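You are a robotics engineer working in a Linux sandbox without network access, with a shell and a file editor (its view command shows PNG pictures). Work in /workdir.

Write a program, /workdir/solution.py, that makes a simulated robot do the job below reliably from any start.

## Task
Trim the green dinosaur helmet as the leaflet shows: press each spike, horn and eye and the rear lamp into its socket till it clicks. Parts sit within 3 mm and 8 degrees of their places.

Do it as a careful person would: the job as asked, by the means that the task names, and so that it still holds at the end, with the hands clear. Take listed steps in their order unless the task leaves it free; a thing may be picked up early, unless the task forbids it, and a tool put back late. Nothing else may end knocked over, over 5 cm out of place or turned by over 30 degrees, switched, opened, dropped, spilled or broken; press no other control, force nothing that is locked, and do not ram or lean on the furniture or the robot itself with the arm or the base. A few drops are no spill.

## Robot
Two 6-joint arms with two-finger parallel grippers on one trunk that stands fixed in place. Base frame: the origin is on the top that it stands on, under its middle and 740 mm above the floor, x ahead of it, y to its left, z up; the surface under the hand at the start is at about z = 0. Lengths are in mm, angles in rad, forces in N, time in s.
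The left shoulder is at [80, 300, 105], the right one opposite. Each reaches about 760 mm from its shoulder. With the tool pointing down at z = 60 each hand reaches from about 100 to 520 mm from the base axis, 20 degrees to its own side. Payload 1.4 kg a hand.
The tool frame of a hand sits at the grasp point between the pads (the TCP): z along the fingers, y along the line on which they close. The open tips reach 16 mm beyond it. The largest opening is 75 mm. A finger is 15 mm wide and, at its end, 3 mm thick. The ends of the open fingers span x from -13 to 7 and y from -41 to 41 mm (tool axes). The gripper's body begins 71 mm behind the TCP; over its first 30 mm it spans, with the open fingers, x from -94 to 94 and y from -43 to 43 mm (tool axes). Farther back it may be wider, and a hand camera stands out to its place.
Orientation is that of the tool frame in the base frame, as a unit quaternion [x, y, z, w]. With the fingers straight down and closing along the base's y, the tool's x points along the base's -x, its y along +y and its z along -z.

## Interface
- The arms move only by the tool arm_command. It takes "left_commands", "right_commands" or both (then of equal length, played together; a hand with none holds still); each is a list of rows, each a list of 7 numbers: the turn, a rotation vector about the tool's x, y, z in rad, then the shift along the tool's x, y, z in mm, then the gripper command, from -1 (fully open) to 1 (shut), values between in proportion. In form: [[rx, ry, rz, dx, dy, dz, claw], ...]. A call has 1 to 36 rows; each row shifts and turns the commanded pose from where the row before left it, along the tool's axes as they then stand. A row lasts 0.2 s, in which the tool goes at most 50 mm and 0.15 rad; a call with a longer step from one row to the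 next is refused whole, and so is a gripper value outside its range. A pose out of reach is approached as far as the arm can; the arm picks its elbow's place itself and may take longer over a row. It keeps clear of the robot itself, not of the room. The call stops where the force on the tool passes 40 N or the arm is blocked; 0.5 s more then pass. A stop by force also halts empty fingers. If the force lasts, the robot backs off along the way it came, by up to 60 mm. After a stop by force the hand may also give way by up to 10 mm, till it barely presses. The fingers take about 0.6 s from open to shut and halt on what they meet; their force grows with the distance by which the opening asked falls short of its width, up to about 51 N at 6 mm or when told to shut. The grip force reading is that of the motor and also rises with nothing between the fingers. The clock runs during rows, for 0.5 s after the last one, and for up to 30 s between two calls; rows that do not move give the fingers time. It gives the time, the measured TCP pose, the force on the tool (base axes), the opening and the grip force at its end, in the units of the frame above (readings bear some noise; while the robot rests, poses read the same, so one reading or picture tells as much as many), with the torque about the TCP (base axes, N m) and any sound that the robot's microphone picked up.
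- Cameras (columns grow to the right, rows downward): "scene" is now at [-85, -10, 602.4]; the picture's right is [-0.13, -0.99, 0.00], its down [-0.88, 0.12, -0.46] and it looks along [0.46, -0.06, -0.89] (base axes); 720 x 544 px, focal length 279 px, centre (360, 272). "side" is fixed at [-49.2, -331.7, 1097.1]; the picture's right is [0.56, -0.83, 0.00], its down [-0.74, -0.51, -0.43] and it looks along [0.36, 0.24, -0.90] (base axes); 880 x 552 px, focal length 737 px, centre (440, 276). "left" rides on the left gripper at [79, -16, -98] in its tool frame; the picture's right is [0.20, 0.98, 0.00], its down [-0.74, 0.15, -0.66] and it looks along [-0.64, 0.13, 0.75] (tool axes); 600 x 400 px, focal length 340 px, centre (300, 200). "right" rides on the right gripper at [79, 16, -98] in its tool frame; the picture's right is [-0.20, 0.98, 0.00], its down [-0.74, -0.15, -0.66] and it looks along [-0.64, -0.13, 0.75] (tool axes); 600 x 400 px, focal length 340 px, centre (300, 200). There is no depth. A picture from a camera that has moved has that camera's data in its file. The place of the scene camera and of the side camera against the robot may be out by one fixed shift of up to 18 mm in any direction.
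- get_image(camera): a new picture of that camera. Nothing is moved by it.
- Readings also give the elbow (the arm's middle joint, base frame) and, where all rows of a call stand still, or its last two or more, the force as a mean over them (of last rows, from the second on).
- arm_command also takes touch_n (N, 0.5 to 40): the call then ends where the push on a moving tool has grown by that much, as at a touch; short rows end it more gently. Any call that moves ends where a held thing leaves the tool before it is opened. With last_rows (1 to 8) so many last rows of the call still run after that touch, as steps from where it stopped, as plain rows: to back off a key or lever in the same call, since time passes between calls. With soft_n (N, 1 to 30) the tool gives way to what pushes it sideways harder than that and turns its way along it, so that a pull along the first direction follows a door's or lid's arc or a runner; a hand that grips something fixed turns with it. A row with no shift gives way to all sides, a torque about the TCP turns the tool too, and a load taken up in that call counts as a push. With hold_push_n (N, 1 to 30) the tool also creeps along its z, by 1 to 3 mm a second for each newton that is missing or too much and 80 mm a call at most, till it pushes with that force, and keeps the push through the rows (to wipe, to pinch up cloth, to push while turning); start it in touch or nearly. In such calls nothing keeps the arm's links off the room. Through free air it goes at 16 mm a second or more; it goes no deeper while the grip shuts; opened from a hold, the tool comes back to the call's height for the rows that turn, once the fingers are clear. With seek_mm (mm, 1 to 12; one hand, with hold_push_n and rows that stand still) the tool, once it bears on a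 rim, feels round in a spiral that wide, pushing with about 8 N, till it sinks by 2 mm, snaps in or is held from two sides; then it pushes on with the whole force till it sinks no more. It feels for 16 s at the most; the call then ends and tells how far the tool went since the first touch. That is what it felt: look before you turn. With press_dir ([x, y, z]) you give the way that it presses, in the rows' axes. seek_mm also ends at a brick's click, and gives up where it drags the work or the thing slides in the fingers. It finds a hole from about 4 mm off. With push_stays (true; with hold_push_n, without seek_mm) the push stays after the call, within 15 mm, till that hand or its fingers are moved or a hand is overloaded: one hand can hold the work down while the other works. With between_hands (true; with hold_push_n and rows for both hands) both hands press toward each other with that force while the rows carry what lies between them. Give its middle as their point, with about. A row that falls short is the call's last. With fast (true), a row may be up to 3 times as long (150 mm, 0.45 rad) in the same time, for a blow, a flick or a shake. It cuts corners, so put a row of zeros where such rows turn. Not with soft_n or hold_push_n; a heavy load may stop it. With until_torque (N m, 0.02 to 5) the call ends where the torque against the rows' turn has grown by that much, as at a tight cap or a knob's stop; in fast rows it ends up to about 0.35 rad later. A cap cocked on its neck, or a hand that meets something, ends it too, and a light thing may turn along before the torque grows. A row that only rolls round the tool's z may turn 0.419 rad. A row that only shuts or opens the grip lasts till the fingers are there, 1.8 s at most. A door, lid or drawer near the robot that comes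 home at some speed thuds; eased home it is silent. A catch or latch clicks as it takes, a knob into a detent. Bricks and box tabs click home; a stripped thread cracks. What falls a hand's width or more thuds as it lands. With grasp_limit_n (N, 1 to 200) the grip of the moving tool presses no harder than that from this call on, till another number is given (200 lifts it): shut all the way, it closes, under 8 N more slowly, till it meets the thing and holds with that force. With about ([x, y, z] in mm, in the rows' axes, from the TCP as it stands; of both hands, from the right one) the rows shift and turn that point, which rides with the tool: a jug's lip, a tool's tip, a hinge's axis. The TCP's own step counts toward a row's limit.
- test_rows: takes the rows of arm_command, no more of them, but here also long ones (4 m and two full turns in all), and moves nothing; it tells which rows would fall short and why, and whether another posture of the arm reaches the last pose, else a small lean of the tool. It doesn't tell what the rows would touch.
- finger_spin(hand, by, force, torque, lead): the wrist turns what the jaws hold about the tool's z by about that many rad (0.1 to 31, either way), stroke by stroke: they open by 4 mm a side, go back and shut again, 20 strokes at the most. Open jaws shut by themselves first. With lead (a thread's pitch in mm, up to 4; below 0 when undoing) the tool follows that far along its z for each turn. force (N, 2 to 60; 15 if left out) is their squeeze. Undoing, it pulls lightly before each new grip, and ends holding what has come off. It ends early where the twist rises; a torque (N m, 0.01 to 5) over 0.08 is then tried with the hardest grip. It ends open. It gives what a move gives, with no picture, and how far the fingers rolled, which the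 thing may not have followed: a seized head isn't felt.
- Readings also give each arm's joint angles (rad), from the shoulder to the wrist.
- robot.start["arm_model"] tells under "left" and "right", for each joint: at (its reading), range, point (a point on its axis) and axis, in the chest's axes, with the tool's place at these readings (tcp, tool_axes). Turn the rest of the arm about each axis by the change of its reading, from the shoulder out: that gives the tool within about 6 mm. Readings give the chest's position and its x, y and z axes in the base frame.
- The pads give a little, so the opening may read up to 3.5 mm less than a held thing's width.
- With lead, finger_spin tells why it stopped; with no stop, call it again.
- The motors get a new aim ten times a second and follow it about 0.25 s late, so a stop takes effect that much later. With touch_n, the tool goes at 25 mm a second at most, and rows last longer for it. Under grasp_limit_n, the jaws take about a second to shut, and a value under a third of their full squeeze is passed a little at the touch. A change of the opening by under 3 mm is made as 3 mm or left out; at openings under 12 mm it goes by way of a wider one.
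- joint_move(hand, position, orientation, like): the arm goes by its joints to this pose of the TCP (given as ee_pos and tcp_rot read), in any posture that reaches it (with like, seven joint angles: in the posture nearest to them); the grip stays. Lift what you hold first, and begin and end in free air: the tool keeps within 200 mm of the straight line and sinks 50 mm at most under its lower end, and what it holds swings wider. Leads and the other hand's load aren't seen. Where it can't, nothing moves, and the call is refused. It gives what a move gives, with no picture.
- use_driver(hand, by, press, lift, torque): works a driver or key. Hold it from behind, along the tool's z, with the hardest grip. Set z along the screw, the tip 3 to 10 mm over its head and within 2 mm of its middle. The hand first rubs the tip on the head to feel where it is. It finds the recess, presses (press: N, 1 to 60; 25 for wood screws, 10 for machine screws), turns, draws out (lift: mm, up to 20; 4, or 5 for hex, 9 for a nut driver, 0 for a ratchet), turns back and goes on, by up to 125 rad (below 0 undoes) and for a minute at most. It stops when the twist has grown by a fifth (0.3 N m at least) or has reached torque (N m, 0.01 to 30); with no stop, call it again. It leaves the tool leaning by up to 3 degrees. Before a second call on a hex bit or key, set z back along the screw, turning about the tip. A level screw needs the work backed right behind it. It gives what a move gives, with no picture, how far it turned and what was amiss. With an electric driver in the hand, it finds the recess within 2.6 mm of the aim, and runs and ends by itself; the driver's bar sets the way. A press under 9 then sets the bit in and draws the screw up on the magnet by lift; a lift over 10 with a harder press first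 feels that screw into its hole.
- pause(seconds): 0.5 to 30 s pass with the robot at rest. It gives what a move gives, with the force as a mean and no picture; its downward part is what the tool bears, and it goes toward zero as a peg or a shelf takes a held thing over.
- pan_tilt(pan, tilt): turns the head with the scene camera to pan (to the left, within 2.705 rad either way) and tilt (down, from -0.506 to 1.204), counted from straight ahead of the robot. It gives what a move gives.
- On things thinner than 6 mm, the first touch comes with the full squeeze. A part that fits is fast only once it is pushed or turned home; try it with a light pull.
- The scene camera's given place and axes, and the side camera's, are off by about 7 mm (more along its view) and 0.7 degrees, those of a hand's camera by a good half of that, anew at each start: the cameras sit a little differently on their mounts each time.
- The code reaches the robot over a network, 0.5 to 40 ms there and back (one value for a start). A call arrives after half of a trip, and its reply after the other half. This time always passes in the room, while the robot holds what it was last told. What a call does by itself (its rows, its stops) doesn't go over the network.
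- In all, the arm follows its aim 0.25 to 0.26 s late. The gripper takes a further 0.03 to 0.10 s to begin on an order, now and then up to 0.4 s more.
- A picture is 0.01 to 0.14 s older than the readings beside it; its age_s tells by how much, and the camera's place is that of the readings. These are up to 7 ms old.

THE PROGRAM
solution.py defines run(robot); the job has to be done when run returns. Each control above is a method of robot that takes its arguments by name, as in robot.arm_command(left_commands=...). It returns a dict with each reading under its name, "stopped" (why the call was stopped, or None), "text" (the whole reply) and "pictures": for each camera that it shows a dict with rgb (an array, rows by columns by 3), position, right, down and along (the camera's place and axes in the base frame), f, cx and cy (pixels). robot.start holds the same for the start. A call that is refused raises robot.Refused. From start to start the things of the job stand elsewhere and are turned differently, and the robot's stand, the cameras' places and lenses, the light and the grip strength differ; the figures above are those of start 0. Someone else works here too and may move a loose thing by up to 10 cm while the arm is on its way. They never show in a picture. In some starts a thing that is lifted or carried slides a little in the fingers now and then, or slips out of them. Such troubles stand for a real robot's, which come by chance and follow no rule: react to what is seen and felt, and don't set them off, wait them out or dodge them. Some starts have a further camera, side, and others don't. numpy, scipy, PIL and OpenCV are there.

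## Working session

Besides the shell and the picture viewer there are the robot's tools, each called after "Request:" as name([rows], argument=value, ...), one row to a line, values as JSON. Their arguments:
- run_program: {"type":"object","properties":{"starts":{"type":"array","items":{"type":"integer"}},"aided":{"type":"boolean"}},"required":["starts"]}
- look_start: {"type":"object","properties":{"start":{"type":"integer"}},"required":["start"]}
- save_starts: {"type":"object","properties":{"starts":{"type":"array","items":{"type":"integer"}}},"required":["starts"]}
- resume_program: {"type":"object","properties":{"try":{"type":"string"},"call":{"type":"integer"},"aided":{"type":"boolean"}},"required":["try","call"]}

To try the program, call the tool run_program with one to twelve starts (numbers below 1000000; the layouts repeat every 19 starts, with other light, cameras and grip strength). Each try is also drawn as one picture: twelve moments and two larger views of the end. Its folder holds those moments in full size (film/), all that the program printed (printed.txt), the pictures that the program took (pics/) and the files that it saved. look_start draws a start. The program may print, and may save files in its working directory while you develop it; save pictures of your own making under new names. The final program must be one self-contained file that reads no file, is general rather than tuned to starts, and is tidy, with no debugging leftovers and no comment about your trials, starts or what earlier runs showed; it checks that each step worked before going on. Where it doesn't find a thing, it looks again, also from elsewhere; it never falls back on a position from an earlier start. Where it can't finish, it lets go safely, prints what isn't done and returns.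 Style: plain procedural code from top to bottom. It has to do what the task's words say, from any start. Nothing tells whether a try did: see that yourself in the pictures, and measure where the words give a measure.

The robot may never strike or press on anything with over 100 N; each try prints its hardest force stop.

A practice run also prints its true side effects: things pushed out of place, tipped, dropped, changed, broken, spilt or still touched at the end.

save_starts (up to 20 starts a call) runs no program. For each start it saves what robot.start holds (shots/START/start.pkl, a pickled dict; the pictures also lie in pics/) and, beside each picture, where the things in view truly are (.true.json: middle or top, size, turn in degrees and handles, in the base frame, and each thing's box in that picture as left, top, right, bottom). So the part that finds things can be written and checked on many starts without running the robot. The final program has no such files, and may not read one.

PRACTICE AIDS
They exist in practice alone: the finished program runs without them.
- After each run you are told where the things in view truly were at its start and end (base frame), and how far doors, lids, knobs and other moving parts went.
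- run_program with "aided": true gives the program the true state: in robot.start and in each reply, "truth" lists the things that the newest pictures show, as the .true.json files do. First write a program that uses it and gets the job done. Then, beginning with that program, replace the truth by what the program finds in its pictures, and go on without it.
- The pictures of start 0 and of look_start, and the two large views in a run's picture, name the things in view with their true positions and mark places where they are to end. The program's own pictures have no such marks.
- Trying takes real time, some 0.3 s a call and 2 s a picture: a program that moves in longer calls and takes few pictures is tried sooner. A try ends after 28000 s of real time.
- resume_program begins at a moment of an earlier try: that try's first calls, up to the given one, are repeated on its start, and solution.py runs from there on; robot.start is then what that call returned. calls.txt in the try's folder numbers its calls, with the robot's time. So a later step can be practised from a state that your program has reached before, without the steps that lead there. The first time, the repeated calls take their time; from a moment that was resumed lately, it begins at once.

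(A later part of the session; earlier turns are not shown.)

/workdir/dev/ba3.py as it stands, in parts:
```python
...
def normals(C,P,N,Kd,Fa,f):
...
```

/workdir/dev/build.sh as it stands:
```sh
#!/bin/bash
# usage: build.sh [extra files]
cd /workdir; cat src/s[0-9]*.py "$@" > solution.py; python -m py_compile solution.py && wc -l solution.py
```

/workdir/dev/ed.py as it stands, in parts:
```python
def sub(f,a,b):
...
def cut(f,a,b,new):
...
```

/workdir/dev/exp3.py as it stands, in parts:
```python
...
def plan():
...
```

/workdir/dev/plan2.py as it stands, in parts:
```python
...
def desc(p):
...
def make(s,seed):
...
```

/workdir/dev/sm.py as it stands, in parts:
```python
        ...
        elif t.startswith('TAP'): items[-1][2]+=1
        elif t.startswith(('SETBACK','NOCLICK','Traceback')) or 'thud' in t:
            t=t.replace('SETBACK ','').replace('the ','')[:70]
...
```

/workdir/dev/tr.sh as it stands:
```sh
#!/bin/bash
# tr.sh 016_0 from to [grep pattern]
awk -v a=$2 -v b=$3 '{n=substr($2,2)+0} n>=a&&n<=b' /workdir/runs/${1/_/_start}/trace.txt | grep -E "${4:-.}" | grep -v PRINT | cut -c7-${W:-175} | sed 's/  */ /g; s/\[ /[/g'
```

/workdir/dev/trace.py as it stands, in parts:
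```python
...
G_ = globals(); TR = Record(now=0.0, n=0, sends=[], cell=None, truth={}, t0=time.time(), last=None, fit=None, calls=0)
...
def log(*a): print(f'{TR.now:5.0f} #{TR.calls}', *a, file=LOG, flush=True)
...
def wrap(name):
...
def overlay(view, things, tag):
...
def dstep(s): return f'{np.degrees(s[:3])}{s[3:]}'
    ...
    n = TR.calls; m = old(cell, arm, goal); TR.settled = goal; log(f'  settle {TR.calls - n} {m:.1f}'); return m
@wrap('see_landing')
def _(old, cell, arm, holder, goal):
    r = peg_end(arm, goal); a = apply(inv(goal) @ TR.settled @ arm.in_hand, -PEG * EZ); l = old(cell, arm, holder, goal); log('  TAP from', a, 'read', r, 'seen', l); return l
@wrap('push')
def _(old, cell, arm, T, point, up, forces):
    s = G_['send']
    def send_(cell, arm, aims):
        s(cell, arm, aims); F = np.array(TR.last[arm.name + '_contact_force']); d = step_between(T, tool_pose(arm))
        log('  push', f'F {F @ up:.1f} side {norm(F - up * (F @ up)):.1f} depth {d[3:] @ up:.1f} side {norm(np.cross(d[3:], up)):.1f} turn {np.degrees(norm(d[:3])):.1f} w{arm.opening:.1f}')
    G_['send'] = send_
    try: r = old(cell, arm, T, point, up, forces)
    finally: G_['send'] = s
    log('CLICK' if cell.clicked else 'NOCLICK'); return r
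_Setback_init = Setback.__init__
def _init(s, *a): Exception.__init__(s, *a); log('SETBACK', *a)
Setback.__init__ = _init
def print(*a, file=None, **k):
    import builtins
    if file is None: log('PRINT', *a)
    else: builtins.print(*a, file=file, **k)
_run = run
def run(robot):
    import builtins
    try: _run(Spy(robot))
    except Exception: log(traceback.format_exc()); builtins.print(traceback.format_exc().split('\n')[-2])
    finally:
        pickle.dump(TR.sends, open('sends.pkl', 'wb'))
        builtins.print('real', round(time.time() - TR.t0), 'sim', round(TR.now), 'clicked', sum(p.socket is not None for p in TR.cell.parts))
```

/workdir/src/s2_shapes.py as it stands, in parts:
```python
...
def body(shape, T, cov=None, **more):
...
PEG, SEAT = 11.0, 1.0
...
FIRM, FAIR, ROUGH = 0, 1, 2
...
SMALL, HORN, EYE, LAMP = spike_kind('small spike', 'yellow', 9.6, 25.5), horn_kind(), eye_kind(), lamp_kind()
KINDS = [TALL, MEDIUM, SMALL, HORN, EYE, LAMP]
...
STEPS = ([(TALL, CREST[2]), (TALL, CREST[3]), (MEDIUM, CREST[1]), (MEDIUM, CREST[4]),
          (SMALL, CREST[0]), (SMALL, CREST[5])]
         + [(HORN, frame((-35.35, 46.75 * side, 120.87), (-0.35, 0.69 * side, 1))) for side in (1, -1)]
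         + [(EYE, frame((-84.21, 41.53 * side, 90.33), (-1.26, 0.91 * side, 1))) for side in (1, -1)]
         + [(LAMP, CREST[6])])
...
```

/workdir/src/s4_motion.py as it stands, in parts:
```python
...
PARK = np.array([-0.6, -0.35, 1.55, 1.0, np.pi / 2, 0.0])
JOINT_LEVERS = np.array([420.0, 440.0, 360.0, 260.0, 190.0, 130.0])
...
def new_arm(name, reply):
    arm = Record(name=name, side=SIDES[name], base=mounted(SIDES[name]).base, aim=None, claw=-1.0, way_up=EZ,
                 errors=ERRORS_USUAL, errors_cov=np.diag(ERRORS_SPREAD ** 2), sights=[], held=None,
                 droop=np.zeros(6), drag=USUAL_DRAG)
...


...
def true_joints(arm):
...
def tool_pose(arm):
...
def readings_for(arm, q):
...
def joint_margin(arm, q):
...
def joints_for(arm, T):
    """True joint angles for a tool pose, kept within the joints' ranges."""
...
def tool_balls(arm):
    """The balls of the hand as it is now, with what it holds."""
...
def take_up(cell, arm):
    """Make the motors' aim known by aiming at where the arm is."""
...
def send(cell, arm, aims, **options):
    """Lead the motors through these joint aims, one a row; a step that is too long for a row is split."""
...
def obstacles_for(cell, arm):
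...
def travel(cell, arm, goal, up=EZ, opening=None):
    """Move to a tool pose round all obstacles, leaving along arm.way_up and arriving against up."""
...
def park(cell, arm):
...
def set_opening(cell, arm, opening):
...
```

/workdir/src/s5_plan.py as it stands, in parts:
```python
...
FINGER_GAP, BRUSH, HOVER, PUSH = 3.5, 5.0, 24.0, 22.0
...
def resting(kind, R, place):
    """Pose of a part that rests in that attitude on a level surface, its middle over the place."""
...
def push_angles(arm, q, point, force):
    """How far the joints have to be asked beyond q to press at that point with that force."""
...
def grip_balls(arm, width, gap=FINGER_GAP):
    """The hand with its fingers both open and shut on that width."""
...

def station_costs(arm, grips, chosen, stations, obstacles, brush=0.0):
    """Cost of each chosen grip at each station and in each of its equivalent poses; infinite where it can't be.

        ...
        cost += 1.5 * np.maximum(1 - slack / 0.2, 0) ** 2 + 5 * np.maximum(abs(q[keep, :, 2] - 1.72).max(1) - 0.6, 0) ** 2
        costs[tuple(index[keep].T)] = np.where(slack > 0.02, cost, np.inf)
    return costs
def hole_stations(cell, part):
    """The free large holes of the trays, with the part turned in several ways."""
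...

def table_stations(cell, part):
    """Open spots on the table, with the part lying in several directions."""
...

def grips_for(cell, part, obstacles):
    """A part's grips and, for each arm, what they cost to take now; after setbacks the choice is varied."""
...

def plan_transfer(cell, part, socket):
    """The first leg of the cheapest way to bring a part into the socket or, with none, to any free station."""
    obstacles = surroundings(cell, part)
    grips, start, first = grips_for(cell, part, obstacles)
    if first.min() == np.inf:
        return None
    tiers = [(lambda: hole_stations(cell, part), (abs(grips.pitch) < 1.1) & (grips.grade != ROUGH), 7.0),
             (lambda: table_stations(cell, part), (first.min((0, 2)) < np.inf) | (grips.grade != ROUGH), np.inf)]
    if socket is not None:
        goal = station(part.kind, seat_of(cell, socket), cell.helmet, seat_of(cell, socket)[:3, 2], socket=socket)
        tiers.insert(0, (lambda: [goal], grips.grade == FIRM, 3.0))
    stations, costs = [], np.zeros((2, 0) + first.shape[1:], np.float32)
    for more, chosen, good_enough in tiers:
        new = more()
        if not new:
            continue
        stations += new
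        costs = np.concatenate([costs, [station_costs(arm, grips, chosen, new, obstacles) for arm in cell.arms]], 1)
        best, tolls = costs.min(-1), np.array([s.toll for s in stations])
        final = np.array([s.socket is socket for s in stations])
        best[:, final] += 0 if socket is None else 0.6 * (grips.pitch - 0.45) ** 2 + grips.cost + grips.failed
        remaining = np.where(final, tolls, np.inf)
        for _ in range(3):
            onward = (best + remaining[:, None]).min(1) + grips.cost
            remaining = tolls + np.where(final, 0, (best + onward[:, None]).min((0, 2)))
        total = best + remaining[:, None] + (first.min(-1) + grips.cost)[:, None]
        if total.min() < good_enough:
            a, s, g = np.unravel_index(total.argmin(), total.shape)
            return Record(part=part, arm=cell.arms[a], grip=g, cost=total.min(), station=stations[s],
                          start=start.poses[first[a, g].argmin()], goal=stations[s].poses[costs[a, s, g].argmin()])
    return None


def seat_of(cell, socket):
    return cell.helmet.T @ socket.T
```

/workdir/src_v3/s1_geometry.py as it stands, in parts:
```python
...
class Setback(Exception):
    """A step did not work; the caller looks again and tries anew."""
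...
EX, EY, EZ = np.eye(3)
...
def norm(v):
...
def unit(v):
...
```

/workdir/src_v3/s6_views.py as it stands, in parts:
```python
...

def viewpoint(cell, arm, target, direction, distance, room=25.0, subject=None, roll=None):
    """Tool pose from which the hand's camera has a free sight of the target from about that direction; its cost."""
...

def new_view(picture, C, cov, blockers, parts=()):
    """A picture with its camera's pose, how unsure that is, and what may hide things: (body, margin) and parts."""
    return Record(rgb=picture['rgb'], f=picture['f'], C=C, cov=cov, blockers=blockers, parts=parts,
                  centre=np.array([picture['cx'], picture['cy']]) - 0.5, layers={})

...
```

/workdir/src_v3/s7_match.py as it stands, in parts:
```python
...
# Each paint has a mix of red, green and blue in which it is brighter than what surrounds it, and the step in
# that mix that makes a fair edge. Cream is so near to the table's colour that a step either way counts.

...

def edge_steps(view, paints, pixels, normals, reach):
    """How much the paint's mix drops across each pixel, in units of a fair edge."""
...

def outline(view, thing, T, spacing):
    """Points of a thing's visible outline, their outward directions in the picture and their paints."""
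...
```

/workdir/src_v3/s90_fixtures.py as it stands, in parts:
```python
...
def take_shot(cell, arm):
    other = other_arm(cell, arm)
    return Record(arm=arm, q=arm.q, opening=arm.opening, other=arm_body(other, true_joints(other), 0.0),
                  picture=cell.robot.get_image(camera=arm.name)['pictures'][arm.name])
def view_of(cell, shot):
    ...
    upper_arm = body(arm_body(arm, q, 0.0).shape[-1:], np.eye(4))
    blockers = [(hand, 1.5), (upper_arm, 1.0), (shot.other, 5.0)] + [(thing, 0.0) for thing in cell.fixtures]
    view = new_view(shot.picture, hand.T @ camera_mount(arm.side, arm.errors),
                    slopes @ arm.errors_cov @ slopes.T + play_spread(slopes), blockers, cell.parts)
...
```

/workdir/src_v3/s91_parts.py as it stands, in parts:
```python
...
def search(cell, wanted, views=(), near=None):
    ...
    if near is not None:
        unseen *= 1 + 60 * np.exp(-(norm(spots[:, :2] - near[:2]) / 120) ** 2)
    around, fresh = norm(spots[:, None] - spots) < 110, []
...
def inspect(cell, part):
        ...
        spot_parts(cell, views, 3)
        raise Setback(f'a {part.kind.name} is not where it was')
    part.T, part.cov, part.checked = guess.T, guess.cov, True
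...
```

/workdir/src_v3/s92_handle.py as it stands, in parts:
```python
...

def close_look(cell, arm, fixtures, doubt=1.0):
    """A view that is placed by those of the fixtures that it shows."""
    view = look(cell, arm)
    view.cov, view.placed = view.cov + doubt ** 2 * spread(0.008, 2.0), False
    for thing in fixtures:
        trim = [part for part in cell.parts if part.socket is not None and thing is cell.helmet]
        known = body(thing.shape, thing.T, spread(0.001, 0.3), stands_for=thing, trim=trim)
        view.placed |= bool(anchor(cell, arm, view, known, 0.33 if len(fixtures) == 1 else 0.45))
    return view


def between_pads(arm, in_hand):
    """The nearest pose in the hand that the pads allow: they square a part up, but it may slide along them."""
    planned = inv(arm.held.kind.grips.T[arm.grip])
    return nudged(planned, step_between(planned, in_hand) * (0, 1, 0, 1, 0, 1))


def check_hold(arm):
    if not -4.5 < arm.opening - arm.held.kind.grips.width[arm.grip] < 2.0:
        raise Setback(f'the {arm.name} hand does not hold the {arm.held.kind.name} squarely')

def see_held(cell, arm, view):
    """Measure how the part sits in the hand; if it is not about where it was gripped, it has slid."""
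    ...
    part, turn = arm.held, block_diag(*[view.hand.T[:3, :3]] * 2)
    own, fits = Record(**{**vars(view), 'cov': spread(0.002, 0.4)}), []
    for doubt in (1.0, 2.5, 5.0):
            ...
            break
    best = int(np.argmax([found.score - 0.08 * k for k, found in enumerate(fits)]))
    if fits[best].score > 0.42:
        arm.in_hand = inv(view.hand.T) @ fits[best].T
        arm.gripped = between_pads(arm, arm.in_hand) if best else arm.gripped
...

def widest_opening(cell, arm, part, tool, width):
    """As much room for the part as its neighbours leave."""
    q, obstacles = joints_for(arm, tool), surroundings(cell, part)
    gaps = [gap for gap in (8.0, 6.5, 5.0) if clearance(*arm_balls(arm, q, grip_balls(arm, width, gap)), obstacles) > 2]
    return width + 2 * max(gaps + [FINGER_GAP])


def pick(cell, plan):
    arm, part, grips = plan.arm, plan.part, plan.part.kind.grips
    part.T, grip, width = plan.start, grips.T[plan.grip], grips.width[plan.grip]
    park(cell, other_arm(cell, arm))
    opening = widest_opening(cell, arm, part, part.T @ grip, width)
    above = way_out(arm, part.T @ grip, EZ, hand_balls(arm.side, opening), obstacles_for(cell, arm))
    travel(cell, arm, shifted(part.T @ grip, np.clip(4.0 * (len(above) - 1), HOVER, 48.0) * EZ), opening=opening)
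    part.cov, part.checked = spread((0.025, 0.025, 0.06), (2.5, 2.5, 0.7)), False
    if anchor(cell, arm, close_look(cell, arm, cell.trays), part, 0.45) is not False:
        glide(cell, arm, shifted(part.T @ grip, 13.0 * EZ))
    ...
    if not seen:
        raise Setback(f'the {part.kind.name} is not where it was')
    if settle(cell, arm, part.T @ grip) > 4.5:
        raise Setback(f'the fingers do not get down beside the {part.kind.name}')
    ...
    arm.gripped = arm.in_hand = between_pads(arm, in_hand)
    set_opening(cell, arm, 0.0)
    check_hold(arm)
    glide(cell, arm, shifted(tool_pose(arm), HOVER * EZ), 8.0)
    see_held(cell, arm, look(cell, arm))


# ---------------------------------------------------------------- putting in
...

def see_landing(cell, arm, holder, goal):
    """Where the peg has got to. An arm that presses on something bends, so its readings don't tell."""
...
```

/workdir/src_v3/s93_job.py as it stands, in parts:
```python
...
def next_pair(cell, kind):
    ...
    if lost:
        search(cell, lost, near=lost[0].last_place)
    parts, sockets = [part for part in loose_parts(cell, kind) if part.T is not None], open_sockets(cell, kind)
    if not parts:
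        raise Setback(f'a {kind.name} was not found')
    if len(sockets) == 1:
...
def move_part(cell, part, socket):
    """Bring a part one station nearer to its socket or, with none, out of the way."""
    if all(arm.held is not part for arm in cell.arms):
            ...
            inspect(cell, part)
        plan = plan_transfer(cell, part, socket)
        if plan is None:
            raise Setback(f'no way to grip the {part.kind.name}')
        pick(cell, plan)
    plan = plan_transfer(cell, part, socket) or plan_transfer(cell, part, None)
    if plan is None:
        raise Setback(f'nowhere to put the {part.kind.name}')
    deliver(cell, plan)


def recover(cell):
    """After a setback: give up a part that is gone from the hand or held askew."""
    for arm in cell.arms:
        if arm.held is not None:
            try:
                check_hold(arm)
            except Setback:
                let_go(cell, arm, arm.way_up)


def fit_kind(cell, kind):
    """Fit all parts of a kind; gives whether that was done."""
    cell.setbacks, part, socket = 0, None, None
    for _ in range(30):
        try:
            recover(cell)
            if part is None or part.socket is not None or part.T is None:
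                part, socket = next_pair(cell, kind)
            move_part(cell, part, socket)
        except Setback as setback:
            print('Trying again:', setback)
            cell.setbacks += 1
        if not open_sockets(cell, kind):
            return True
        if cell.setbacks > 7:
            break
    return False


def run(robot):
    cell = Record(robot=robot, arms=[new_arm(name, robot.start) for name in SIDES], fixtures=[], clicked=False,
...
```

```bash
cd /workdir; python - <<'E'
import sys;sys.path.insert(0,'dev')
from ed import *
f='s6_views.py'
cut(f,'def viewpoint','def new_view','''def hidden_share(eyes, points, obstacles):
    """For each eye, the share of the points that it can't see."""
    rays = np.repeat(eyes, len(points), 0), np.tile(points, (len(eyes), 1))
    return hidden(*rays, obstacles).reshape(len(eyes), -1).mean(1)


def best_eye(arm, target, eyes, costs, obstacles, room, roll=None):
    """Tool pose that puts the hand's camera at the cheapest eye for which there is room; its cost."""
    over_fingers = rot(EX, -0.17 - 25 / norm(eyes - target).mean())
    rolls = pose(rot(EZ, np.arange(20) * np.pi / 10) @ over_fingers) @ inv(camera_mount(arm.side, arm.errors))
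    tools = frame(eyes, target - eyes, (1, 0.3, 0.01))[:, None] @ rolls
    q = inverse(arm, tools)
    effort = norm((q - true_joints(arm)) * JOINT_LEVERS) / 1200 if roll is None else 0.4 * abs(q[..., 5] - roll)
    usable = (joint_margin(arm, q) > 0.08) & (q[..., 2] > 0.55) & (eyes[:, None, 2] > 60)
    costs = np.where(usable, costs[:, None] + effort, np.inf).ravel()
    order = np.argsort(costs)[:np.isfinite(costs).sum()]
    for first in range(0, len(order), 150):
        batch = order[first:first + 150]
        free = batch[arm_clearance(arm, q.reshape(-1, 6)[batch], tool_balls(arm), obstacles, room + 1) > room]
        if len(free):
            return tools.reshape(-1, 4, 4)[free[0]], costs[free[0]]
    return None, np.inf


def viewpoint(cell, arm, target, direction, distance, room=25.0, subject=None, roll=None):
    """Tool pose from which the hand's camera has a free sight of the target from about that direction; its cost."""
    obstacles = obstacles_for(cell, arm)
    directions = unit(unit(direction) + cell.random.normal(0, 1, (160, 3)) * np.linspace(0, 0.6, 160)[:, None])
    eyes = target + distance * cell.random.uniform(0.9, 1.15, (160, 1)) * directions
    rim = np.r_[[(0, 0, 0)], 14 * np.eye(3), -14 * np.eye(3)[:2]]
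    blocked = hidden_share(eyes, target + rim, [thing for thing in obstacles if thing is not subject])
    return best_eye(arm, target, eyes, 2.5 * norm(directions - unit(direction)) + 4 * blocked, obstacles, room, roll)


def arm_in_sight(arm, q):
    """The hand and the rest of an arm as they block a camera's sight."""
    return body(hand_shape(arm.opening), forward(arm, q)[0]), body(arm_body(arm, q, 0.0).shape[1:], np.eye(4))


''')
sub(f,"centre=np.array([picture['cx'], picture['cy']]) - 0.5, layers={})","centre=np.array([picture['cx'], picture['cy']]) - 0.5, layers={}, shaded=False)")
f='s90_fixtures.py'
sub(f,"other=arm_body(other, true_joints(other), 0.0),","other=arm_in_sight(other, true_joints(other)),")
sub(f,"    blockers = [(hand, 1.5), (upper_arm, 1.0), (shot.other, 5.0)] + [(thing, 0.0) for thing in cell.fixtures]\n","    blockers = [(hand, 1.5), (upper_arm, 1.0), *zip(shot.other, (2.5, 5.0))] + [(thing, 0.0) for thing in cell.fixtures]\n")
f='s7_match.py'
cut(f,'def edge_steps','def outline','''def paint_drop(view, paint, pixels, normals, reach):
    """How much a paint's mix drops across each pixel, in units of a fair edge."""
    if (paint, reach) not in view.layers:
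        mix, fair = PAINTS[paint]
        layer = np.float32(view.rgb) @ np.float32(mix) / fair
        view.layers[paint, reach] = cv2.GaussianBlur(layer, (0, 0), 0.2 + 0.5 * reach)
    layer = view.layers[paint, reach]
    return sample(layer, pixels - reach * normals) - sample(layer, pixels + reach * normals)


def edge_steps(view, paints, pixels, normals, reach):
    """How clear an edge of its paint the picture has at each pixel."""
    steps = np.zeros(pixels.shape[:-1], np.float32)
    for paint in set(paints):
        where = pixels[..., paints == paint, :], normals[paints == paint], reach
        step = paint_drop(view, paint, *where)
        if paint == 'cream' or paint == 'white' and view.shaded:
            step = np.maximum(step, abs(paint_drop(view, 'cream', *where)) * (1.0 if paint == 'cream' else 0.6))
        steps[..., paints == paint] = step
    return steps


''')
sub(f,"# that mix that makes a fair edge. Cream is so near to the table's colour that a step either way counts.","# that mix that makes a fair edge. Cream is so near to the table's colour that a step either way counts; so is\n# white in the shade of a hand.")
f='s5_plan.py'
cut(f,'def table_stations','def grips_for','''def open_spots(cell, part):
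    """Some spots on the table, all round the helmet, that have room for a part."""
    spots, obstacles = grid(np.arange(140, 520, 20), np.arange(-640, 420, 20), (0,)), surroundings(cell, part)
    room = np.min([clearance(spots[:, None] + z * EZ, 0.0, obstacles, far=90, floor=-90) for z in (8, 150)], 0)
    favourites = np.array([(190, 0), (190, -140), (200, 130), (330, 300), (500, 100), (230, -560), (480, -100)])
    chosen = np.unique(np.argmax(room - 0.25 * norm(spots[:, :2] - favourites[:, None]), 1))
    return spots[chosen[room[chosen] > min(50, room[chosen].max() - 1)]]


def table_stations(cell, part):
    """The open spots, with the part lying in several directions."""
    kind = part.kind
    return [station(kind, resting(kind, rot(EZ, yaw) @ R, spot), toll=4.0 if kind.round else 2.5)
            for spot in open_spots(cell, part) for R in kind.lying for yaw in np.arange(12) * np.pi / 6]


''')
f='s92_handle.py'
cut(f,'def close_look','def between_pads','''def close_look(cell, arm, fixtures, doubt=1.0):
    """A view that is placed by those of the fixtures that it shows. The helmet may have turned between its posts."""
    view = look(cell, arm)
    view.cov, view.placed, view.shaded = view.cov + doubt ** 2 * spread(0.008, 2.0), False, True
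    for thing in fixtures:
        known = body(thing.shape, thing.T, spread(0.001, 0.3), stands_for=thing)
        if thing is cell.helmet:
            known.trim = [part for part in cell.parts if part.socket is not None]
            swing = lever(view.C[:3, 3] - thing.T[:3, 3])[:, 2] * 0.012
            view.cov = view.cov + np.outer(swing, swing)
        view.placed |= bool(anchor(cell, arm, view, known, 0.33 if len(fixtures) == 1 else 0.45))
    return view


''')
sub(f,"own, fits = Record(**{**vars(view), 'cov': spread(0.002, 0.4)}), []","own, fits = Record(**{**vars(view), 'cov': spread(0.002, 0.4), 'shaded': True}), []")
sub(f,"""    best = int(np.argmax([found.score - 0.08 * k for k, found in enumerate(fits)]))
    if fits[best].score > 0.42:
""","""    best = int(np.argmax([found.score - 0.11 * k for k, found in enumerate(fits)]))
    arm.sees_held = fits[best].score > 0.42 + 0.07 * best
    if arm.sees_held:
""")
cut(f,'def widest_opening','def pick','''def widest_opening(cell, arm, part, tool, width):
    """As much room for the part as its neighbours leave."""
    q, obstacles = joints_for(arm, tool), surroundings(cell, part)
    for gap, need in ((8.0, 2.0), (6.5, 2.0), (5.0, 2.0), (FINGER_GAP, -1.5)):
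        if clearance(*arm_balls(arm, q, grip_balls(arm, width, gap)), obstacles, floor=-FAR) > need:
            return width + 2 * gap
    return width + 5.0


def confirm_place(cell, arm, part, least_score):
    if anchor(cell, arm, close_look(cell, arm, cell.trays), part, least_score) is False:
        raise Setback(f'the {part.kind.name} is not where it was')


''')
cut(f,"    if anchor(cell, arm, close_look(cell, arm, cell.trays), part, 0.45) is not False:","    if settle(","""    confirm_place(cell, arm, part, 0.45)
    glide(cell, arm, shifted(part.T @ grip, 13.0 * EZ))
    confirm_place(cell, arm, part, 0.42)
""")
cut(f,'def see_landing',None,'''def watch_pose(cell, arm, goal):
    """Tool pose from which the other hand sees the held part over its hole, across the line of sight of its own."""
    watcher, tool, target = other_arm(cell, arm), tool_for(arm, goal, 3.0 * EZ), goal[:3, 3]
    sight = unit(target - (tool @ camera_mount(arm.side, arm.errors))[:3, 3])
    directions = unit(cell.random.normal(0, 1, (500, 3)) + 0.7 * goal[:3, 2])
    distances = cell.random.uniform(200, 330, 500)
    eyes = target + distances[:, None] * directions
    blockers = surroundings(cell, arm.held) + list(arm_in_sight(arm, joints_for(arm, tool)))
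    costs = distances / 250 + 3 * (directions @ sight) ** 2 + 2 * np.maximum(0.4 - directions @ goal[:3, 2], 0)
    for points in (arm.held.kind.probes, grid((-3, 3), (-2, 2), (-PEG, -5))):
        costs += 2 * hidden_share(eyes, apply(tool @ arm.in_hand, points), blockers)
    seated = arm_body(arm, joints_for(arm, tool_for(arm, goal, -PEG * EZ)), 20.0)
    return best_eye(watcher, target, eyes, costs, obstacles_for(cell, watcher) + [seated], 22.0)


def call_watcher(cell, arm, goal):
    """Bring the other hand's camera near; gives whether that could be done."""
    watch, cost = watch_pose(cell, arm, goal)
    try:
        if cost < 7.0:
            travel(cell, other_arm(cell, arm), watch, opening=75.0)
    except Setback:
        return False
    return cost < 7.0


def see_peg(cell, arm, holder, watched, doubt=1.0):
    """Measure the held part against its holder; gives whether the other hand's camera could confirm it."""
    view, part = close_look(cell, arm, [holder], doubt), arm.held
    see_held(cell, arm, view)
    second = close_look(cell, other_arm(cell, arm), [holder]) if watched else view
    if not (view.placed or second.placed):
        raise Setback('the hole is not to be seen')
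    if second is view or not second.placed:
        return False
    first, depth = part.T, np.r_[0, 0, 0, 4.0 * unit(part.T[:3, 3] - view.C[:3, 3])]
    part.cov = spread(0.025, 0.9 if view.placed and arm.sees_held else 2.5) + np.outer(depth, depth)
    found = fit(second, part, cell.random, 700)
    if found.count < 20 or found.score < 0.5:
        return False
    adopt(second, part, found, camera=False)
    arm.base = shifted(arm.base, part.T[:3, 3] - first[:3, 3])
    arm.in_hand, arm.sees_held = inv(tool_pose(arm)) @ part.T, True
    return True


def see_landing(cell, arm, holder, goal, watched):
    """Where the peg has got to. An arm that presses on something bends, so its readings don't tell."""
    base = arm.base
    see_peg(cell, arm, holder, watched, doubt=1.8)
    landing, arm.base = peg_end(arm, goal), base
    return landing


def press(cell, arm, up, depth, force):
    """Aim that much deeper against up, and press with that much more force, unless the part has clicked."""
    if arm.aim is None:
        take_up(cell, arm)
    q = true_joints(arm)
    deeper = np.linalg.solve(jacobian(arm, q), np.r_[0, 0, 0, -depth * up])
    harder = push_angles(arm, q, (tool_pose(arm) @ arm.in_hand)[:3, 3], -force * up)
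    if not cell.clicked:
        send(cell, arm, arm.aim + np.linspace(0, 1, 4)[1:, None] * (deeper + harder))


def ease(cell, arm):
    """Stop pressing."""
    if arm.aim is not None:
        send(cell, arm, np.linspace(arm.aim, arm.q + arm.droop, 4)[1:])


def enter(cell, arm, holder, goal):
    """Lower the peg into its hole.

    Pictures leave the peg's place unsure, above all along a single line of sight. The errors are samples of that
    doubt; each landing on the rim tells how high the rim is and where the hole is not.
    """
    see_held(cell, arm, close_look(cell, arm, [holder]))
    watched, up = call_watcher(cell, arm, goal), goal[:3, 2]
    see_peg(cell, arm, holder, watched)
    glide(cell, arm, tool_for(arm, goal, 7.0 * EZ))
    sight = unit((inv(goal) @ tool_pose(arm) @ camera_mount(arm.side, arm.errors))[:3, 3])
    depth_doubt = 0.7 if see_peg(cell, arm, holder, watched) else 2.2
    errors = cell.random.normal(0, 0.8, (2000, 3)) + depth_doubt * cell.random.standard_t(4, (2000, 1)) * sight
    spots = grid(*[np.arange(-7, 7.1, 0.5)] * 2, (0,))
    hits = np.exp(-0.5 * (norm(spots[:, None, :2] + errors[:, :2]) / 1.2) ** 2)
    chances, drift = np.ones(len(errors)), np.zeros(3)
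    for _ in range(10):
        aim, rim = spots[np.argmax(hits @ chances)], -np.average(errors[:, 2], weights=chances)
        settle(cell, arm, tool_for(arm, goal, aim - drift + (rim + 4.0) * EZ))
        glide(cell, arm, tool_for(arm, goal, aim - drift + (rim - 3.5) * EZ), 5.0, free=False)
        for force, inside in ((3.0, 1.7), (5.0, 4.5)):
            press(cell, arm, up, 4.0, force)
            landing = see_landing(cell, arm, holder, goal, watched)
            if landing[2] > rim - inside and not cell.clicked:
                break
        else:
            return
        truly = landing + errors
        chances *= (np.exp(-0.5 * (truly[:, 2] / 0.8) ** 2) + 0.02) * (1 - 0.85 * np.exp(-norm(truly[:, :2]) ** 2 / 2))
        drift += 0.4 * np.clip(landing - aim, -3, 3) * (1, 1, 0)
        ease(cell, arm)
        glide(cell, arm, tool_for(arm, goal, aim - drift + (landing[2] + 7.0) * EZ))
        see_peg(cell, arm, holder, watched)
    raise Setback('the peg did not find its hole')


def seat(cell, arm, station, goal):
    """Bring the held part home: down onto a tray, or into a socket with more and more force until it clicks."""
    cell.clicked = False
    try:
        enter(cell, arm, station.holder, goal)
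        if station.socket is not None:
            for force in (6.0, 4.0, 4.0, 4.0, 4.0):
                press(cell, arm, station.up, 0.3, force)
            if not cell.clicked:
                raise Setback(f'the {arm.held.kind.name} did not click')
    except Setback:
        if not cell.clicked:
            ease(cell, arm)
            raise
    arm.held.socket = station.socket


def let_go(cell, arm):
    """Open the hand and draw it off the part."""
    ease(cell, arm)
    part, tool = arm.held, tool_pose(arm)
    width = max(arm.opening + 1, part.kind.grips.width[arm.grip])
    set_opening(cell, arm, widest_opening(cell, arm, part, tool, width))
    part.T = tool @ arm.in_hand if part.socket is None else seat_of(cell, part.socket)
    part.cov, part.checked, arm.held = RESTING_SPREAD, False, None
    glide(cell, arm, shifted(tool, HOVER * arm.way_up))


def deliver(cell, plan):
    arm, part, goal, station = plan.arm, plan.part, plan.goal, plan.station
    arm.failures += 1
    park(cell, other_arm(cell, arm))
    travel(cell, arm, shifted(goal, HOVER * station.up) @ inv(arm.in_hand), station.up)
    if station.holder is None:
        see_held(cell, arm, close_look(cell, arm, cell.trays + [cell.helmet]))
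        glide(cell, arm, shifted(goal, 5.0 * EZ) @ inv(arm.in_hand))
        glide(cell, arm, shifted(goal, -3.0 * EZ) @ inv(arm.in_hand), 3.0, free=False)
        let_go(cell, arm)
    else:
        seat(cell, arm, station, goal)
        let_go(cell, arm)
        part.T, part.checked = goal, True
    park(cell, other_arm(cell, arm))


def set_down(cell, arm):
    """Put what the hand holds on an open spot, however it sits in the fingers; it has to be found anew."""
    part, balls = arm.held, tool_balls(arm)
    places = open_spots(cell, part) + ((balls[:, 2] + balls[:, 3]).max() + 2.0) * EZ
    tools = pose(rot(EZ, np.arange(12)[:, None] * np.pi / 6) @ DOWN, places).reshape(-1, 4, 4)
    park(cell, other_arm(cell, arm))
    q = inverse(arm, shifted(tools, HOVER * EZ))
    room = arm_clearance(arm, np.nan_to_num(q), balls, obstacles_for(cell, arm), floor=-FAR)
    goal = tools[np.argmax(np.minimum(room, 100 * joint_margin(arm, q)) - 10 * np.nan_to_num(abs(q[:, 2] - 1.72)))]
    travel(cell, arm, shifted(goal, HOVER * EZ))
    glide(cell, arm, goal, 4.0, free=False)
    let_go(cell, arm)
    lose(part)
''')
sub(f,"""    set_opening(cell, arm, 0.0)
    check_hold(arm)
""","""    set_opening(cell, arm, 0.0)
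    if not holds_well(arm):
        set_opening(cell, arm, opening)
        arm.held = None
        raise Setback(f'the {part.kind.name} was not gripped squarely')
""")
cut(f,"def check_hold","def see_held",'''def holds_well(arm):
    return -4.5 < arm.opening - arm.held.kind.grips.width[arm.grip] < 2.0


''')
sub(f,"    check_hold(arm)\n","    if not holds_well(arm):\n        raise Setback(f'the {arm.held.kind.name} has slipped')\n")
f='s93_job.py'
cut(f,"    plan = plan_transfer(cell, part, socket) or plan_transfer(cell, part, None)",None,'''    plan = plan_transfer(cell, part, socket)
    if plan is None:
        set_down(cell, next(arm for arm in cell.arms if arm.held is part))
        raise Setback(f'the {part.kind.name} could not be brought on as it was held')
    deliver(cell, plan)


def free_hands(cell, patience):
    """After a setback: give up a part that is home, gone from the hand, held askew or has failed too often."""
    for arm in cell.arms:
        part = arm.held
        if part is None:
            continue
        if part.socket is not None:
            let_go(cell, arm)
        elif arm.opening < 2.0:
            arm.held = None
            lose(part)
        elif not holds_well(arm) or arm.failures >= (patience if arm.sees_held else min(patience, 1)):
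            set_down(cell, arm)


def fit_kind(cell, kind):
    """Fit all parts of a kind; gives whether that was done."""
    cell.setbacks, part, socket = 0, None, None
    for _ in range(45):
        try:
            free_hands(cell, patience=3)
            if not open_sockets(cell, kind):
                return True
            if part is None or part.socket is not None or part.T is None:
                part, socket = next_pair(cell, kind)
            move_part(cell, part, socket)
        except Setback as setback:
            print('Trying again:', setback)
            cell.setbacks += 1
            if cell.setbacks > 14:
                break
    return not open_sockets(cell, kind)


def finish(cell):
    """Put down what is still held, draw both hands back and tell what isn't done."""
    for _ in range(3):
        try:
            free_hands(cell, patience=0)
            for arm in cell.arms:
                park(cell, arm)
            break
        except Setback as setback:
            print('While drawing back:', setback)
    missing = [socket.kind.name for kind in KINDS for socket in open_sockets(cell, kind)]
    print('Not fitted: ' + ', '.join(missing) if missing else 'All parts have clicked into their sockets.')


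def run(robot):
    cell = Record(robot=robot, arms=[new_arm(name, robot.start) for name in SIDES], fixtures=[], clicked=False,
                  setbacks=0, random=np.random.default_rng(0),
                  sockets=[Record(kind=kind, T=T @ pose(p=SEAT * EZ)) for kind, T in STEPS],
                  parts=[body(kind.shape, None, kind=kind, socket=None, last_place=None) for kind, _ in STEPS])
    try:
        survey(cell)
        for kind in KINDS:
            if not fit_kind(cell, kind):
                break
    except Setback as setback:
        print('Stopping:', setback)
    finish(cell)
''')
sub(f,'''"""Bring a part one station nearer to its socket or, with none, out of the way."""''','''"""Bring a part one station nearer to its socket."""''')
f='s91_parts.py'
sub(f,"1 + 60 * np.exp","1 + 15 * np.exp")
sub(f,"f'a {part.kind.name} is not where it was'","f'the {part.kind.name} is not where it was'")
sub('s93_job.py',"f'a {kind.name} was not found'","f'no loose {kind.name} was found'")
sub('s93_job.py',"""        search(cell, lost, near=lost[0].last_place)
""","""        search(cell, lost, near=lost[0].last_place)
        for part in lost:
            part.last_place = None
""")
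f='s5_plan.py'
cut(f,'def plan_transfer','def seat_of','''def plan_transfer(cell, part, socket):
    """The first leg of the cheapest way to bring a part into the socket."""
    obstacles, home = surroundings(cell, part), seat_of(cell, socket)
    grips, start, first = grips_for(cell, part, obstacles)
    if first.min() == np.inf:
        return None
    tiers = [(lambda: [station(part.kind, home, cell.helmet, home[:3, 2], socket=socket)], grips.grade == FIRM, 3.0),
             (lambda: hole_stations(cell, part), (abs(grips.pitch) < 1.1) & (grips.grade != ROUGH), 7.0),
             (lambda: table_stations(cell, part), (first.min((0, 2)) < np.inf) | (grips.grade != ROUGH), np.inf)]
    stations, costs = [], np.zeros((2, 0) + first.shape[1:], np.float32)
    for more, chosen, good_enough in tiers:
        new = more()
        if not new:
            continue
        stations += new
        costs = np.concatenate([costs, [station_costs(arm, grips, chosen, new, obstacles) for arm in cell.arms]], 1)
        best, tolls = costs.min(-1), np.array([s.toll for s in stations])
        best[:, 0] += 0.6 * (grips.pitch - 0.45) ** 2 + grips.cost + grips.failed
        remaining = np.r_[0, np.full(len(stations) - 1, np.inf)]
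        for _ in range(3):
            onward = (best + remaining[:, None]).min(1) + grips.cost
            remaining[1:] = (tolls + (best + onward[:, None]).min((0, 2)))[1:]
        total = best + remaining[:, None] + (first.min(-1) + grips.cost)[:, None]
        if total.min() < good_enough:
            a, s, g = np.unravel_index(total.argmin(), total.shape)
            return Record(part=part, arm=cell.arms[a], grip=g, cost=total.min(), station=stations[s],
                          start=start.poses[first[a, g].argmin()], goal=stations[s].poses[costs[a, s, g].argmin()])
    return None


''')
sub('s4_motion.py',"sights=[], held=None,","sights=[], held=None, sees_held=False,")
E
cd dev; export OMP_NUM_THREADS=1; (timeout 560 python plan2.py "[0]" 1 4 5 6 7 8 11 12 -v -p > /tmp/a.txt 2>&1 &  timeout 560 python plan2.py "[1]" 0 3 5 8 10 11 13 14 -v -p > /tmp/b.txt 2>&1; wait); cat /tmp/a.txt /tmp/b.txt | cut -c1-260
```

```text
1/0 sma(377,-266)t90 r36p85>T r27p-45>Hw1.9 l12p10>S!nowatch
1/0 eye(542,-12)t0 l27p50>S!nowatch
1/0 r12p20>Sw2.6 | r12p35>Sw2.5 | l27p-45>Hw1.7 l12p25>Sw3.4 | l27p270>T l27p55>Hw1.7 r12p55>Sw2.8 | r36p85>T r27p-45>Hw1.9 l12p10>S!nowatch | l19p5>Sw2.6 | r19p70>Sw2.6 | r27p10>Sw1.9 | l27p50>S!nowatch | r22p-40>T l22p85>Sw2.5
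4/0 eye(512,-537)t99 r27p290>T l27p50>S!nowatch
4/0 r12p20>Sw2.6 | r12p20>Sw2.8 | l27p55>Hw2.2 r12p20>Sw2.5 | r27p290>T r27p-45>Hw2.4 r12p40>Sw2.5 | l27p-45>Hw1.6 r12p55>Sw2.6 | r27p290>T r27p-45>Hw2.4 r12p0>Sw2.7 | l19p0>Sw2.9 | r19p-5>Sw3.2 | l27p0>Sw3.3 | r27p290>T l27p50>S!nowatch | l20p55>T l22p85>Sw2.
5/0 eye(354,-303)t180 r27p230>T l27p65>S!nowatch
5/0 r12p20>Sw2.7 | r12p20>Sw2.8 | r27p-45>Hw2.4 r12p10>Sw2.6 | r27p270>T r27p-45>Hw2.5 r12p40>Sw2.5 | l27p250>T r27p55>Hw4.4 r12p0>Sw2.8 | r36p85>T l27p-45>Hw1.7 r12p55>Sw2.5 | l19p30>Sw2.3 | r19p0>Sw3.1 | l27p0>Sw3.2 | r27p230>T l27p65>S!nowatch | l22p45>T l2
6/0 med(134,-582)t90 r27p90>T r27p-45>H!nowatch r12p5>Sw2.6
6/0 eye(274,220)t0 l27p0>S!nowatch
6/0 r12p20>Sw2.4 | r12p20>Sw2.6 | r27p90>T r27p-45>H!nowatch r12p5>Sw2.6 | l27p270>T r27p-45>Hw1.8 r12p40>Sw2.4 | l27p260>T l27p55>Hw1.8 r12p55>Sw2.3 | r27p80>T r27p55>Hw1.7 r12p-5>Sw2.7 | l19p15>Sw3.6 | r19p-5>Sw2.2 | l27p0>S!nowatch | r27p-25>Sw3.5 | l41p70>
0/1 eye(198,-202)t0 l27p50>S!nowatch
0/1 r12p20>Sw2.5 | r12p35>Sw2.5 | l27p90>T r27p-45>Hw2.2 r12p45>Sw2.5 | r27p90>T l27p-45>Hw1.7 l12p25>Sw3.6 | l27p-45>Hw1.7 r12p55>Sw2.9 | r27p90>T r27p55>Hw1.5 l12p10>Sw2.6 | l19p0>Sw2.8 | r19p-45>Sw1.7 | l27p0>Sw3.1 | l27p50>S!nowatch | l22p50>T l22p85>Sw2.5
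3/1 med(186,21)t90 r27p-45>H!nowatch r12p10>Sw2.7
3/1 lam(394,-32)t0 r41p5>H!nowatch r22p-40>T l22p85>Sw2.7
3/1 r12p20>Sw2.7 | r12p20>Sw2.6 | r27p-45>H!nowatch r12p10>Sw2.7 | l27p120>T r27p-45>Hw1.8 r12p40>Sw2.5 | r27p270>T r27p55>Hw1.6 r12p-5>Sw2.6 | r36p110>T l27p55>Hw1.8 r12p55>Sw2.5 | r19p0>Sw2.9 | l19p25>Sw2.9 | r27p30>Sw2.8 | r27p-25>Sw3.4 | r41p5>H!nowatch r2
5/1 med(219,-490)t90 r27p55>H!nowatch r12p10>Sw2.5
5/1 med(224,-13)t90 r27p270>T r27p-45>H!nowatch r12p40>Sw2.6
5/1 eye(354,-303)t180 r27p230>T l27p65>S!nowatch
5/1 r12p20>Sw2.8 | r12p20>Sw2.7 | r27p55>H!nowatch r12p10>Sw2.5 | r27p270>T r27p-45>H!nowatch r12p40>Sw2.6 | l36p100>T l27p-45>Hw1.7 r12p55>Sw2.5 | r27p260>T r27p55>Hw4.7 r12p0>Sw2.8 | l19p30>Sw2.7 | r19p0>Sw2.9 | l27p0>Sw3.0 | r27p230>T l27p65>S!nowatch | l22
8/1 hor(155,-323)t90 r19p75>T l19p65>S!nowatch
8/1 r12p20>Sw2.5 | r12p25>Sw2.6 | r27p-45>Hw1.9 r12p20>Sw2.4 | r27p270>T r27p-45>Hw1.7 r12p40>Sw2.5 | r27p120>T r27p55>Hw1.7 r12p20>Sw2.7 | r27p290>T l27p55>Hw1.9 r12p55>Sw2.4 | l19p0>Sw3.2 | r19p75>T l19p65>S!nowatch | l27p0>Sw3.4 | r27p-25>Sw3.4 | l22p80>Sw2
```

```bash
cd /workdir/dev; cat > q1.py <<'E'
from plan2 import *
cell=make(0,1)
for kind in KINDS[:4]:
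    for part,socket in zip(loose_parts(cell,kind),open_sockets(cell,kind)): part.T,part.socket=seat_of(cell,socket),socket
for part in loose_parts(cell,EYE):
  for sock in open_sockets(cell,EYE):
    p=plan_transfer(cell,part,sock);print(part.T[:3,3],sock.T[:3,3],desc(p),p.cost)
    arm=p.arm;g=EYE.grips;o=other_arm(cell,arm)
    arm.held,arm.in_hand,arm.opening=p.part,inv(g.T[p.grip]),g.width[p.grip];q=arm.q
    arm.q=readings_for(arm,joints_for(arm,shifted(p.goal@g.T[p.grip],HOVER*p.station.up)))
    mid,rad=arm_balls(o,PARK,tool_balls(o));print(np.degrees(arm.q),forward(arm,arm.q)[1][-1],clearance(mid[-10:,None],rad[-10:,None],obstacles_for(cell,o)[-1:]),watch_pose(cell,arm,p.goal)[1])
    arm.q=q;arm.held=None
E
python q1.py
```

```text
[460. 160.  11.] [-84.89  42.02  90.87] l27p0>S 0.4526539478590712
[ 67.72  -8.27 133.1   -1.44 116.17  73.89] [174.55  37.29 228.87] [40. 40. 40. 40. 40. 40. 40. 40. 40. 40.] 3.182235447398978
[460. 160.  11.] [-84.89 -42.02  90.87] l27p40>S 1.1842878201897398
[ 84.1   44.02  58.29  51.05 137.34 -20.79] [ 119.27 -190.62  226.95] [40.   40.   40.   40.   40.   40.   40.   40.   38.04 25.73] inf
[ 198. -202.   11.] [-84.89  42.02  90.87] l27p30>S 0.6434690124252953
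[  66.16   -8.04  129.59   10.95   86.33 -105.4 ] [180.96  41.52 233.47] [40. 40. 40. 40. 40. 40. 40. 40. 40. 40.] 2.3358685193264175
[ 198. -202.   11.] [-84.89 -42.02  90.87] l27p50>S 0.7789492507997784
[ 81.09  35.12  69.32  42.82 121.73 -37.41] [ 140.72 -163.07  247.94] [40. 40. 40. 40. 40. 40. 40. 40. 40. 40.] inf
```

```bash
cd /workdir; python - <<'E'
import sys;sys.path.insert(0,'dev')
from ed import *
f='s5_plan.py'
sub(f,"""        costs[tuple(index[keep].T)] =""","""        if stations[0].holder is not None:
            cost += blind_cost(arm, tools[keep], grips.pitch[index[keep, 1]])
        costs[tuple(index[keep].T)] =""")
sub(f,"def station_costs(",'''def blind_cost(arm, tools, pitch):
    """At a high pitch the hand's camera sees a hole edge-on; the other hand must then be free and near to watch."""
    shoulder = mounted(-arm.side).base[:3, 3]
    crowded, remote = norm(apply(tools, -WRIST_TO_TCP) - shoulder) < 290, norm(tools[:, :3, 3] - shoulder) > 720
    return 4.0 * (crowded | remote) * np.clip((pitch - 0.3) / 0.5, 0, 1)


def station_costs(''')
sub('s92_handle.py',"uniform(200, 330, 500)","uniform(200, 370, 500)")
f='/workdir/dev/trace.py'
cut(f,"@wrap('see_landing')","_Setback_init",'''@wrap('see_landing')
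def _(old, cell, arm, holder, goal, watched):
    r = peg_end(arm, goal); a = apply(inv(goal) @ TR.settled @ arm.in_hand, -PEG * EZ); l = old(cell, arm, holder, goal, watched)
    log('  TAP' if TR.tapped is not TR.settled else '  more', 'from', a, 'read', r, 'seen', l, 'W' if TR.confirmed else '-'); TR.tapped = TR.settled; return l
TR.tapped = None
@wrap('watch_pose')
def _(old, cell, arm, goal):
    w, c = old(cell, arm, goal); log('  watch', f'{c:.1f}'); return w, c
@wrap('see_peg')
def _(old, cell, arm, holder, watched, doubt=1.0):
    ad, ft = G_['adopt'], G_['fit']; got = []
    def fit_(view, thing, *a):
        f = ft(view, thing, *a)
        if thing is arm.held and a[-1] == 700: got.append((view, thing.T, f))
        return f
    G_['fit'] = fit_
    try: TR.confirmed = old(cell, arm, holder, watched, doubt)
    finally: G_['fit'] = ft
    for view, T, f in got: log(' second', f'{f.score:.2f}/{f.count}', dstep(step_between(T, f.T)), overlay(view, [(arm.held, f.T), (holder, holder.T)], 'second'))
    return TR.confirmed
@wrap('press')
def _(old, cell, arm, up, depth, force):
    if cell.clicked: return
    T = tool_pose(arm)
    try: old(cell, arm, up, depth, force)
    finally:
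        F = np.array(TR.last[arm.name + '_contact_force']); d = step_between(T, tool_pose(arm))
        log('  push', f'F {F @ up:.1f} side {norm(F - up * (F @ up)):.1f} depth {d[3:] @ up:.1f} side {norm(np.cross(d[3:], up)):.1f} turn {np.degrees(norm(d[:3])):.1f} w{arm.opening:.1f}', 'CLICK' if cell.clicked else '')
@wrap('set_down')
def _(old, cell, arm):
    log('SETDOWN'); old(cell, arm)
''')
sub('/workdir/dev/sm.py',"('SETBACK','NOCLICK','Traceback')","('SETBACK','SETDOWN','Traceback')")
E
dev/build.sh dev/trace.py; cd dev; export OMP_NUM_THREADS=1; (timeout 280 python plan2.py "[0]" 1 4 5 6 -v -p > /tmp/a.txt 2>&1 &  timeout 280 python plan2.py "[1]" 0 3 5 8 -v -p > /tmp/b.txt 2>&1; wait); cat /tmp/a.txt /tmp/b.txt | grep -v "|" | cut -c1-260
```

```text
2164 solution.py
1/0 sma(194,180)t90 l27p270>T r27p55>Hw1.5 l12p10>S!nowatch
3/1 lam(394,-32)t0 r41p5>H!nowatch r22p-40>T l22p85>Sw2.1
```

```bash
cd /workdir; cat > dev/exp.py <<'E'
def go(cell):
    for arm in cell.arms: arm.sees_held = False
    fit_kind(cell, EYE) and fit_kind(cell, LAMP)
    finish(cell)
E
cd dev; python res.py 016_4 749 dev/exp.py | cut -c1-300
```

```text
CompletedProcess(args=['/workdir/dev/build.sh', 'dev/trace.py', '/tmp/res_tail.py', 'dev/exp.py'], returncode=0, stdout='2183 solution.py\n', stderr='')
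```

Request:
resume_program(try="016_start4", call=749)

```text
start 4: the program ran to its end; ended at 1384 s after 121 calls; force stops 0; side effects: none; picture: runs/017_start4/film.png
truly, at the start (base frame, mm): small spike middle [203.0, -53.0, 6.0], turned 105.0 degrees; medium spike middle [287.0, -315.0, 6.0], turned 43.0 degrees; tall spike middle [408.0, 30.0, 33.0], turned -90.0 degrees; tall spike middle [333.0, -510.0, 33.0], turned -90.0 degrees; medium spike middle [129.0, 52.0, 6.0], turned -168.0 degrees; small spike middle [475.0, -449.0, 6.0], turned 126.0 degrees; dinosaur horn middle [345.0, 283.0, 25.0], turned 128.0 degrees; dinosaur horn middle [166.0, -306.0, 25.0], turned 168.0 degrees; dinosaur eye middle [275.0, 240.0, 16.0], turned 138.0 degrees; dinosaur eye middle [508.0, -537.0, 14.0], turned 93.0 degrees; rear lamp middle [590.0, -16.0, 15.0], turned 159.0 degrees; dinosaur helmet middle [370.0, -170.0, 78.0], turned -90.0 degrees; leaflet middle [614.0, -547.0, 133.0], turned -90.0 degrees
truly, at the end (base frame, mm): small spike middle [281.0, -169.0, 116.0], turned -91.0 degrees; medium spike middle [307.0, -170.0, 138.0], turned 89.0 degrees; tall spike middle [339.0, -170.0, 154.0], turned -91.0 degrees; tall spike middle [374.0, -171.0, 157.0], turned -91.0 degrees; medium spike middle [409.0, -171.0, 147.0], turned 88.0 degrees; small spike middle [438.0, -172.0, 130.0], turned -91.0 degrees; dinosaur horn middle [329.0, -115.0, 133.0], turned 75.0 degrees; dinosaur horn middle [328.0, -225.0, 133.0], turned -95.0 degrees; dinosaur eye middle [281.0, -125.0, 93.0], turned 152.0 degrees; dinosaur eye middle [279.0, -214.0, 93.0], turned 108.0 degrees; rear lamp middle [464.0, -172.0, 103.0], turned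 89.0 degrees; leaflet middle [614.0, -547.0, 133.0], turned -90.0 degrees; dinosaur helmet middle [369.0, -171.0, 78.0], turned -91.0 degrees
real 1480 sim 1384 clicked 11
```

```bash
cd /workdir; python dev/sm.py 017 -a; W=125 dev/tr.sh 017_4 0 9999 "DELIV|TAP|more|second|push|watch"
```

```text
== 4 real 1480 sim 1384 clicked 11 taps 12
   #749 eye R w27 p-45 c0.7 #762 ->S [1]
   #794 lamp L w22 p45 c1.4 #806 ->T 
   #819 lamp L w22 p85 c1.0 #827 ->S [2]
#762 DELIVER eye right w27 p-45 c0.7 ->S 2.9 [276.4 -211.1 91.8]
#765 watch 2.6
#768 second 0.75/39 [0.8 -0.4 1.0][2.3 1.2 -2.2] ov6
#771 second 0.77/37 [0.6 -0.6 0.2][1.8 0.5 -1.5] ov8
#775 push F 3.6 side 2.4 depth -7.6 side 0.9 turn 0.4 w23.9 
#777 second 0.75/45 [0.1 1.0 0.8][1.5 1.1 -1.9] ov10
#777 TAP from [-0.0 -0.0 4.0] read [1.4 -0.3 -10.4] seen [-0.1 -0.2 -10.5] W
#778 push F 10.6 side 2.4 depth -1.2 side 0.8 turn 0.1 w23.9 
#780 second 0.76/45 [0.2 0.9 0.8][1.4 1.1 -1.8] ov12
#780 more from [-0.4 -0.2 3.9] read [1.4 0.2 -11.7] seen [-0.1 0.0 -10.5] W
#781 push F 14.3 side 1.6 depth -0.7 side 0.6 turn 0.2 w23.9 
#782 push F 19.7 side 1.0 depth -1.4 side 0.1 turn 0.1 w23.9 CLICK
#806 DELIVER lamp left w22 p45 c1.4 ->T 7.4 [201.6 122.7 20.6]
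#827 DELIVER lamp left w22 p85 c1.0 ->S 3.5 [453.8 -168.9 100.1]
#830 watch 3.0
#833 second 0.70/35 [1.2 0.2 -1.4][-0.9 1.9 -0.5] ov24
#836 second 0.68/42 [1.6 -0.8 -1.3][-0.4 1.3 -0.1] ov26
#842 push F 5.4 side 0.2 depth -3.2 side 2.0 turn 1.0 w20.9 
#844 second 0.66/23 [0.4 0.4 -0.2][1.0 -0.6 0.8] ov28
#844 TAP from [-0.0 -0.0 4.0] read [0.1 0.6 -3.8] seen [-3.1 -0.7 -1.8] W
#845 push F 9.8 side 1.3 depth -2.4 side 1.6 turn 0.4 w20.9 
#847 second 0.66/23 [1.1 0.7 -1.0][0.3 -0.5 0.3] ov30
#847 more from [-0.3 -3.2 0.8] read [1.0 -1.7 -9.4] seen [-3.6 -1.2 -2.1] W
#851 second 0.68/38 [1.4 -0.9 -1.1][-0.2 1.2 -0.0] ov32
#857 push F 4.3 side 1.9 depth -6.0 side 1.5 turn 0.7 w20.9 
#859 second 0.61/21 [0.4 0.1 -0.6][-1.7 1.5 -0.9] ov34
#859 TAP from [1.2 -0.0 3.0] read [0.9 1.1 -11.0] seen [0.7 0.1 -10.7] W
#860 push F 10.8 side 1.8 depth -2.2 side 1.3 turn 0.9 w20.9 
#862 second 0.62/20 [0.2 0.3 -0.4][-1.8 1.8 -0.9] ov36
#862 more from [1.7 -0.0 3.0] read [2.2 2.0 -13.2] seen [0.9 -0.0 -10.9] W
#863 push F 14.1 side 2.7 depth -2.4 side 1.6 turn 0.4 w20.9 
#864 push F 18.2 side 3.3 depth -2.7 side 1.2 turn 0.4 w20.9 CLICK
```

```bash
cd /workdir; dev/build.sh dev/trace.py
```

```text
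2164 solution.py
```

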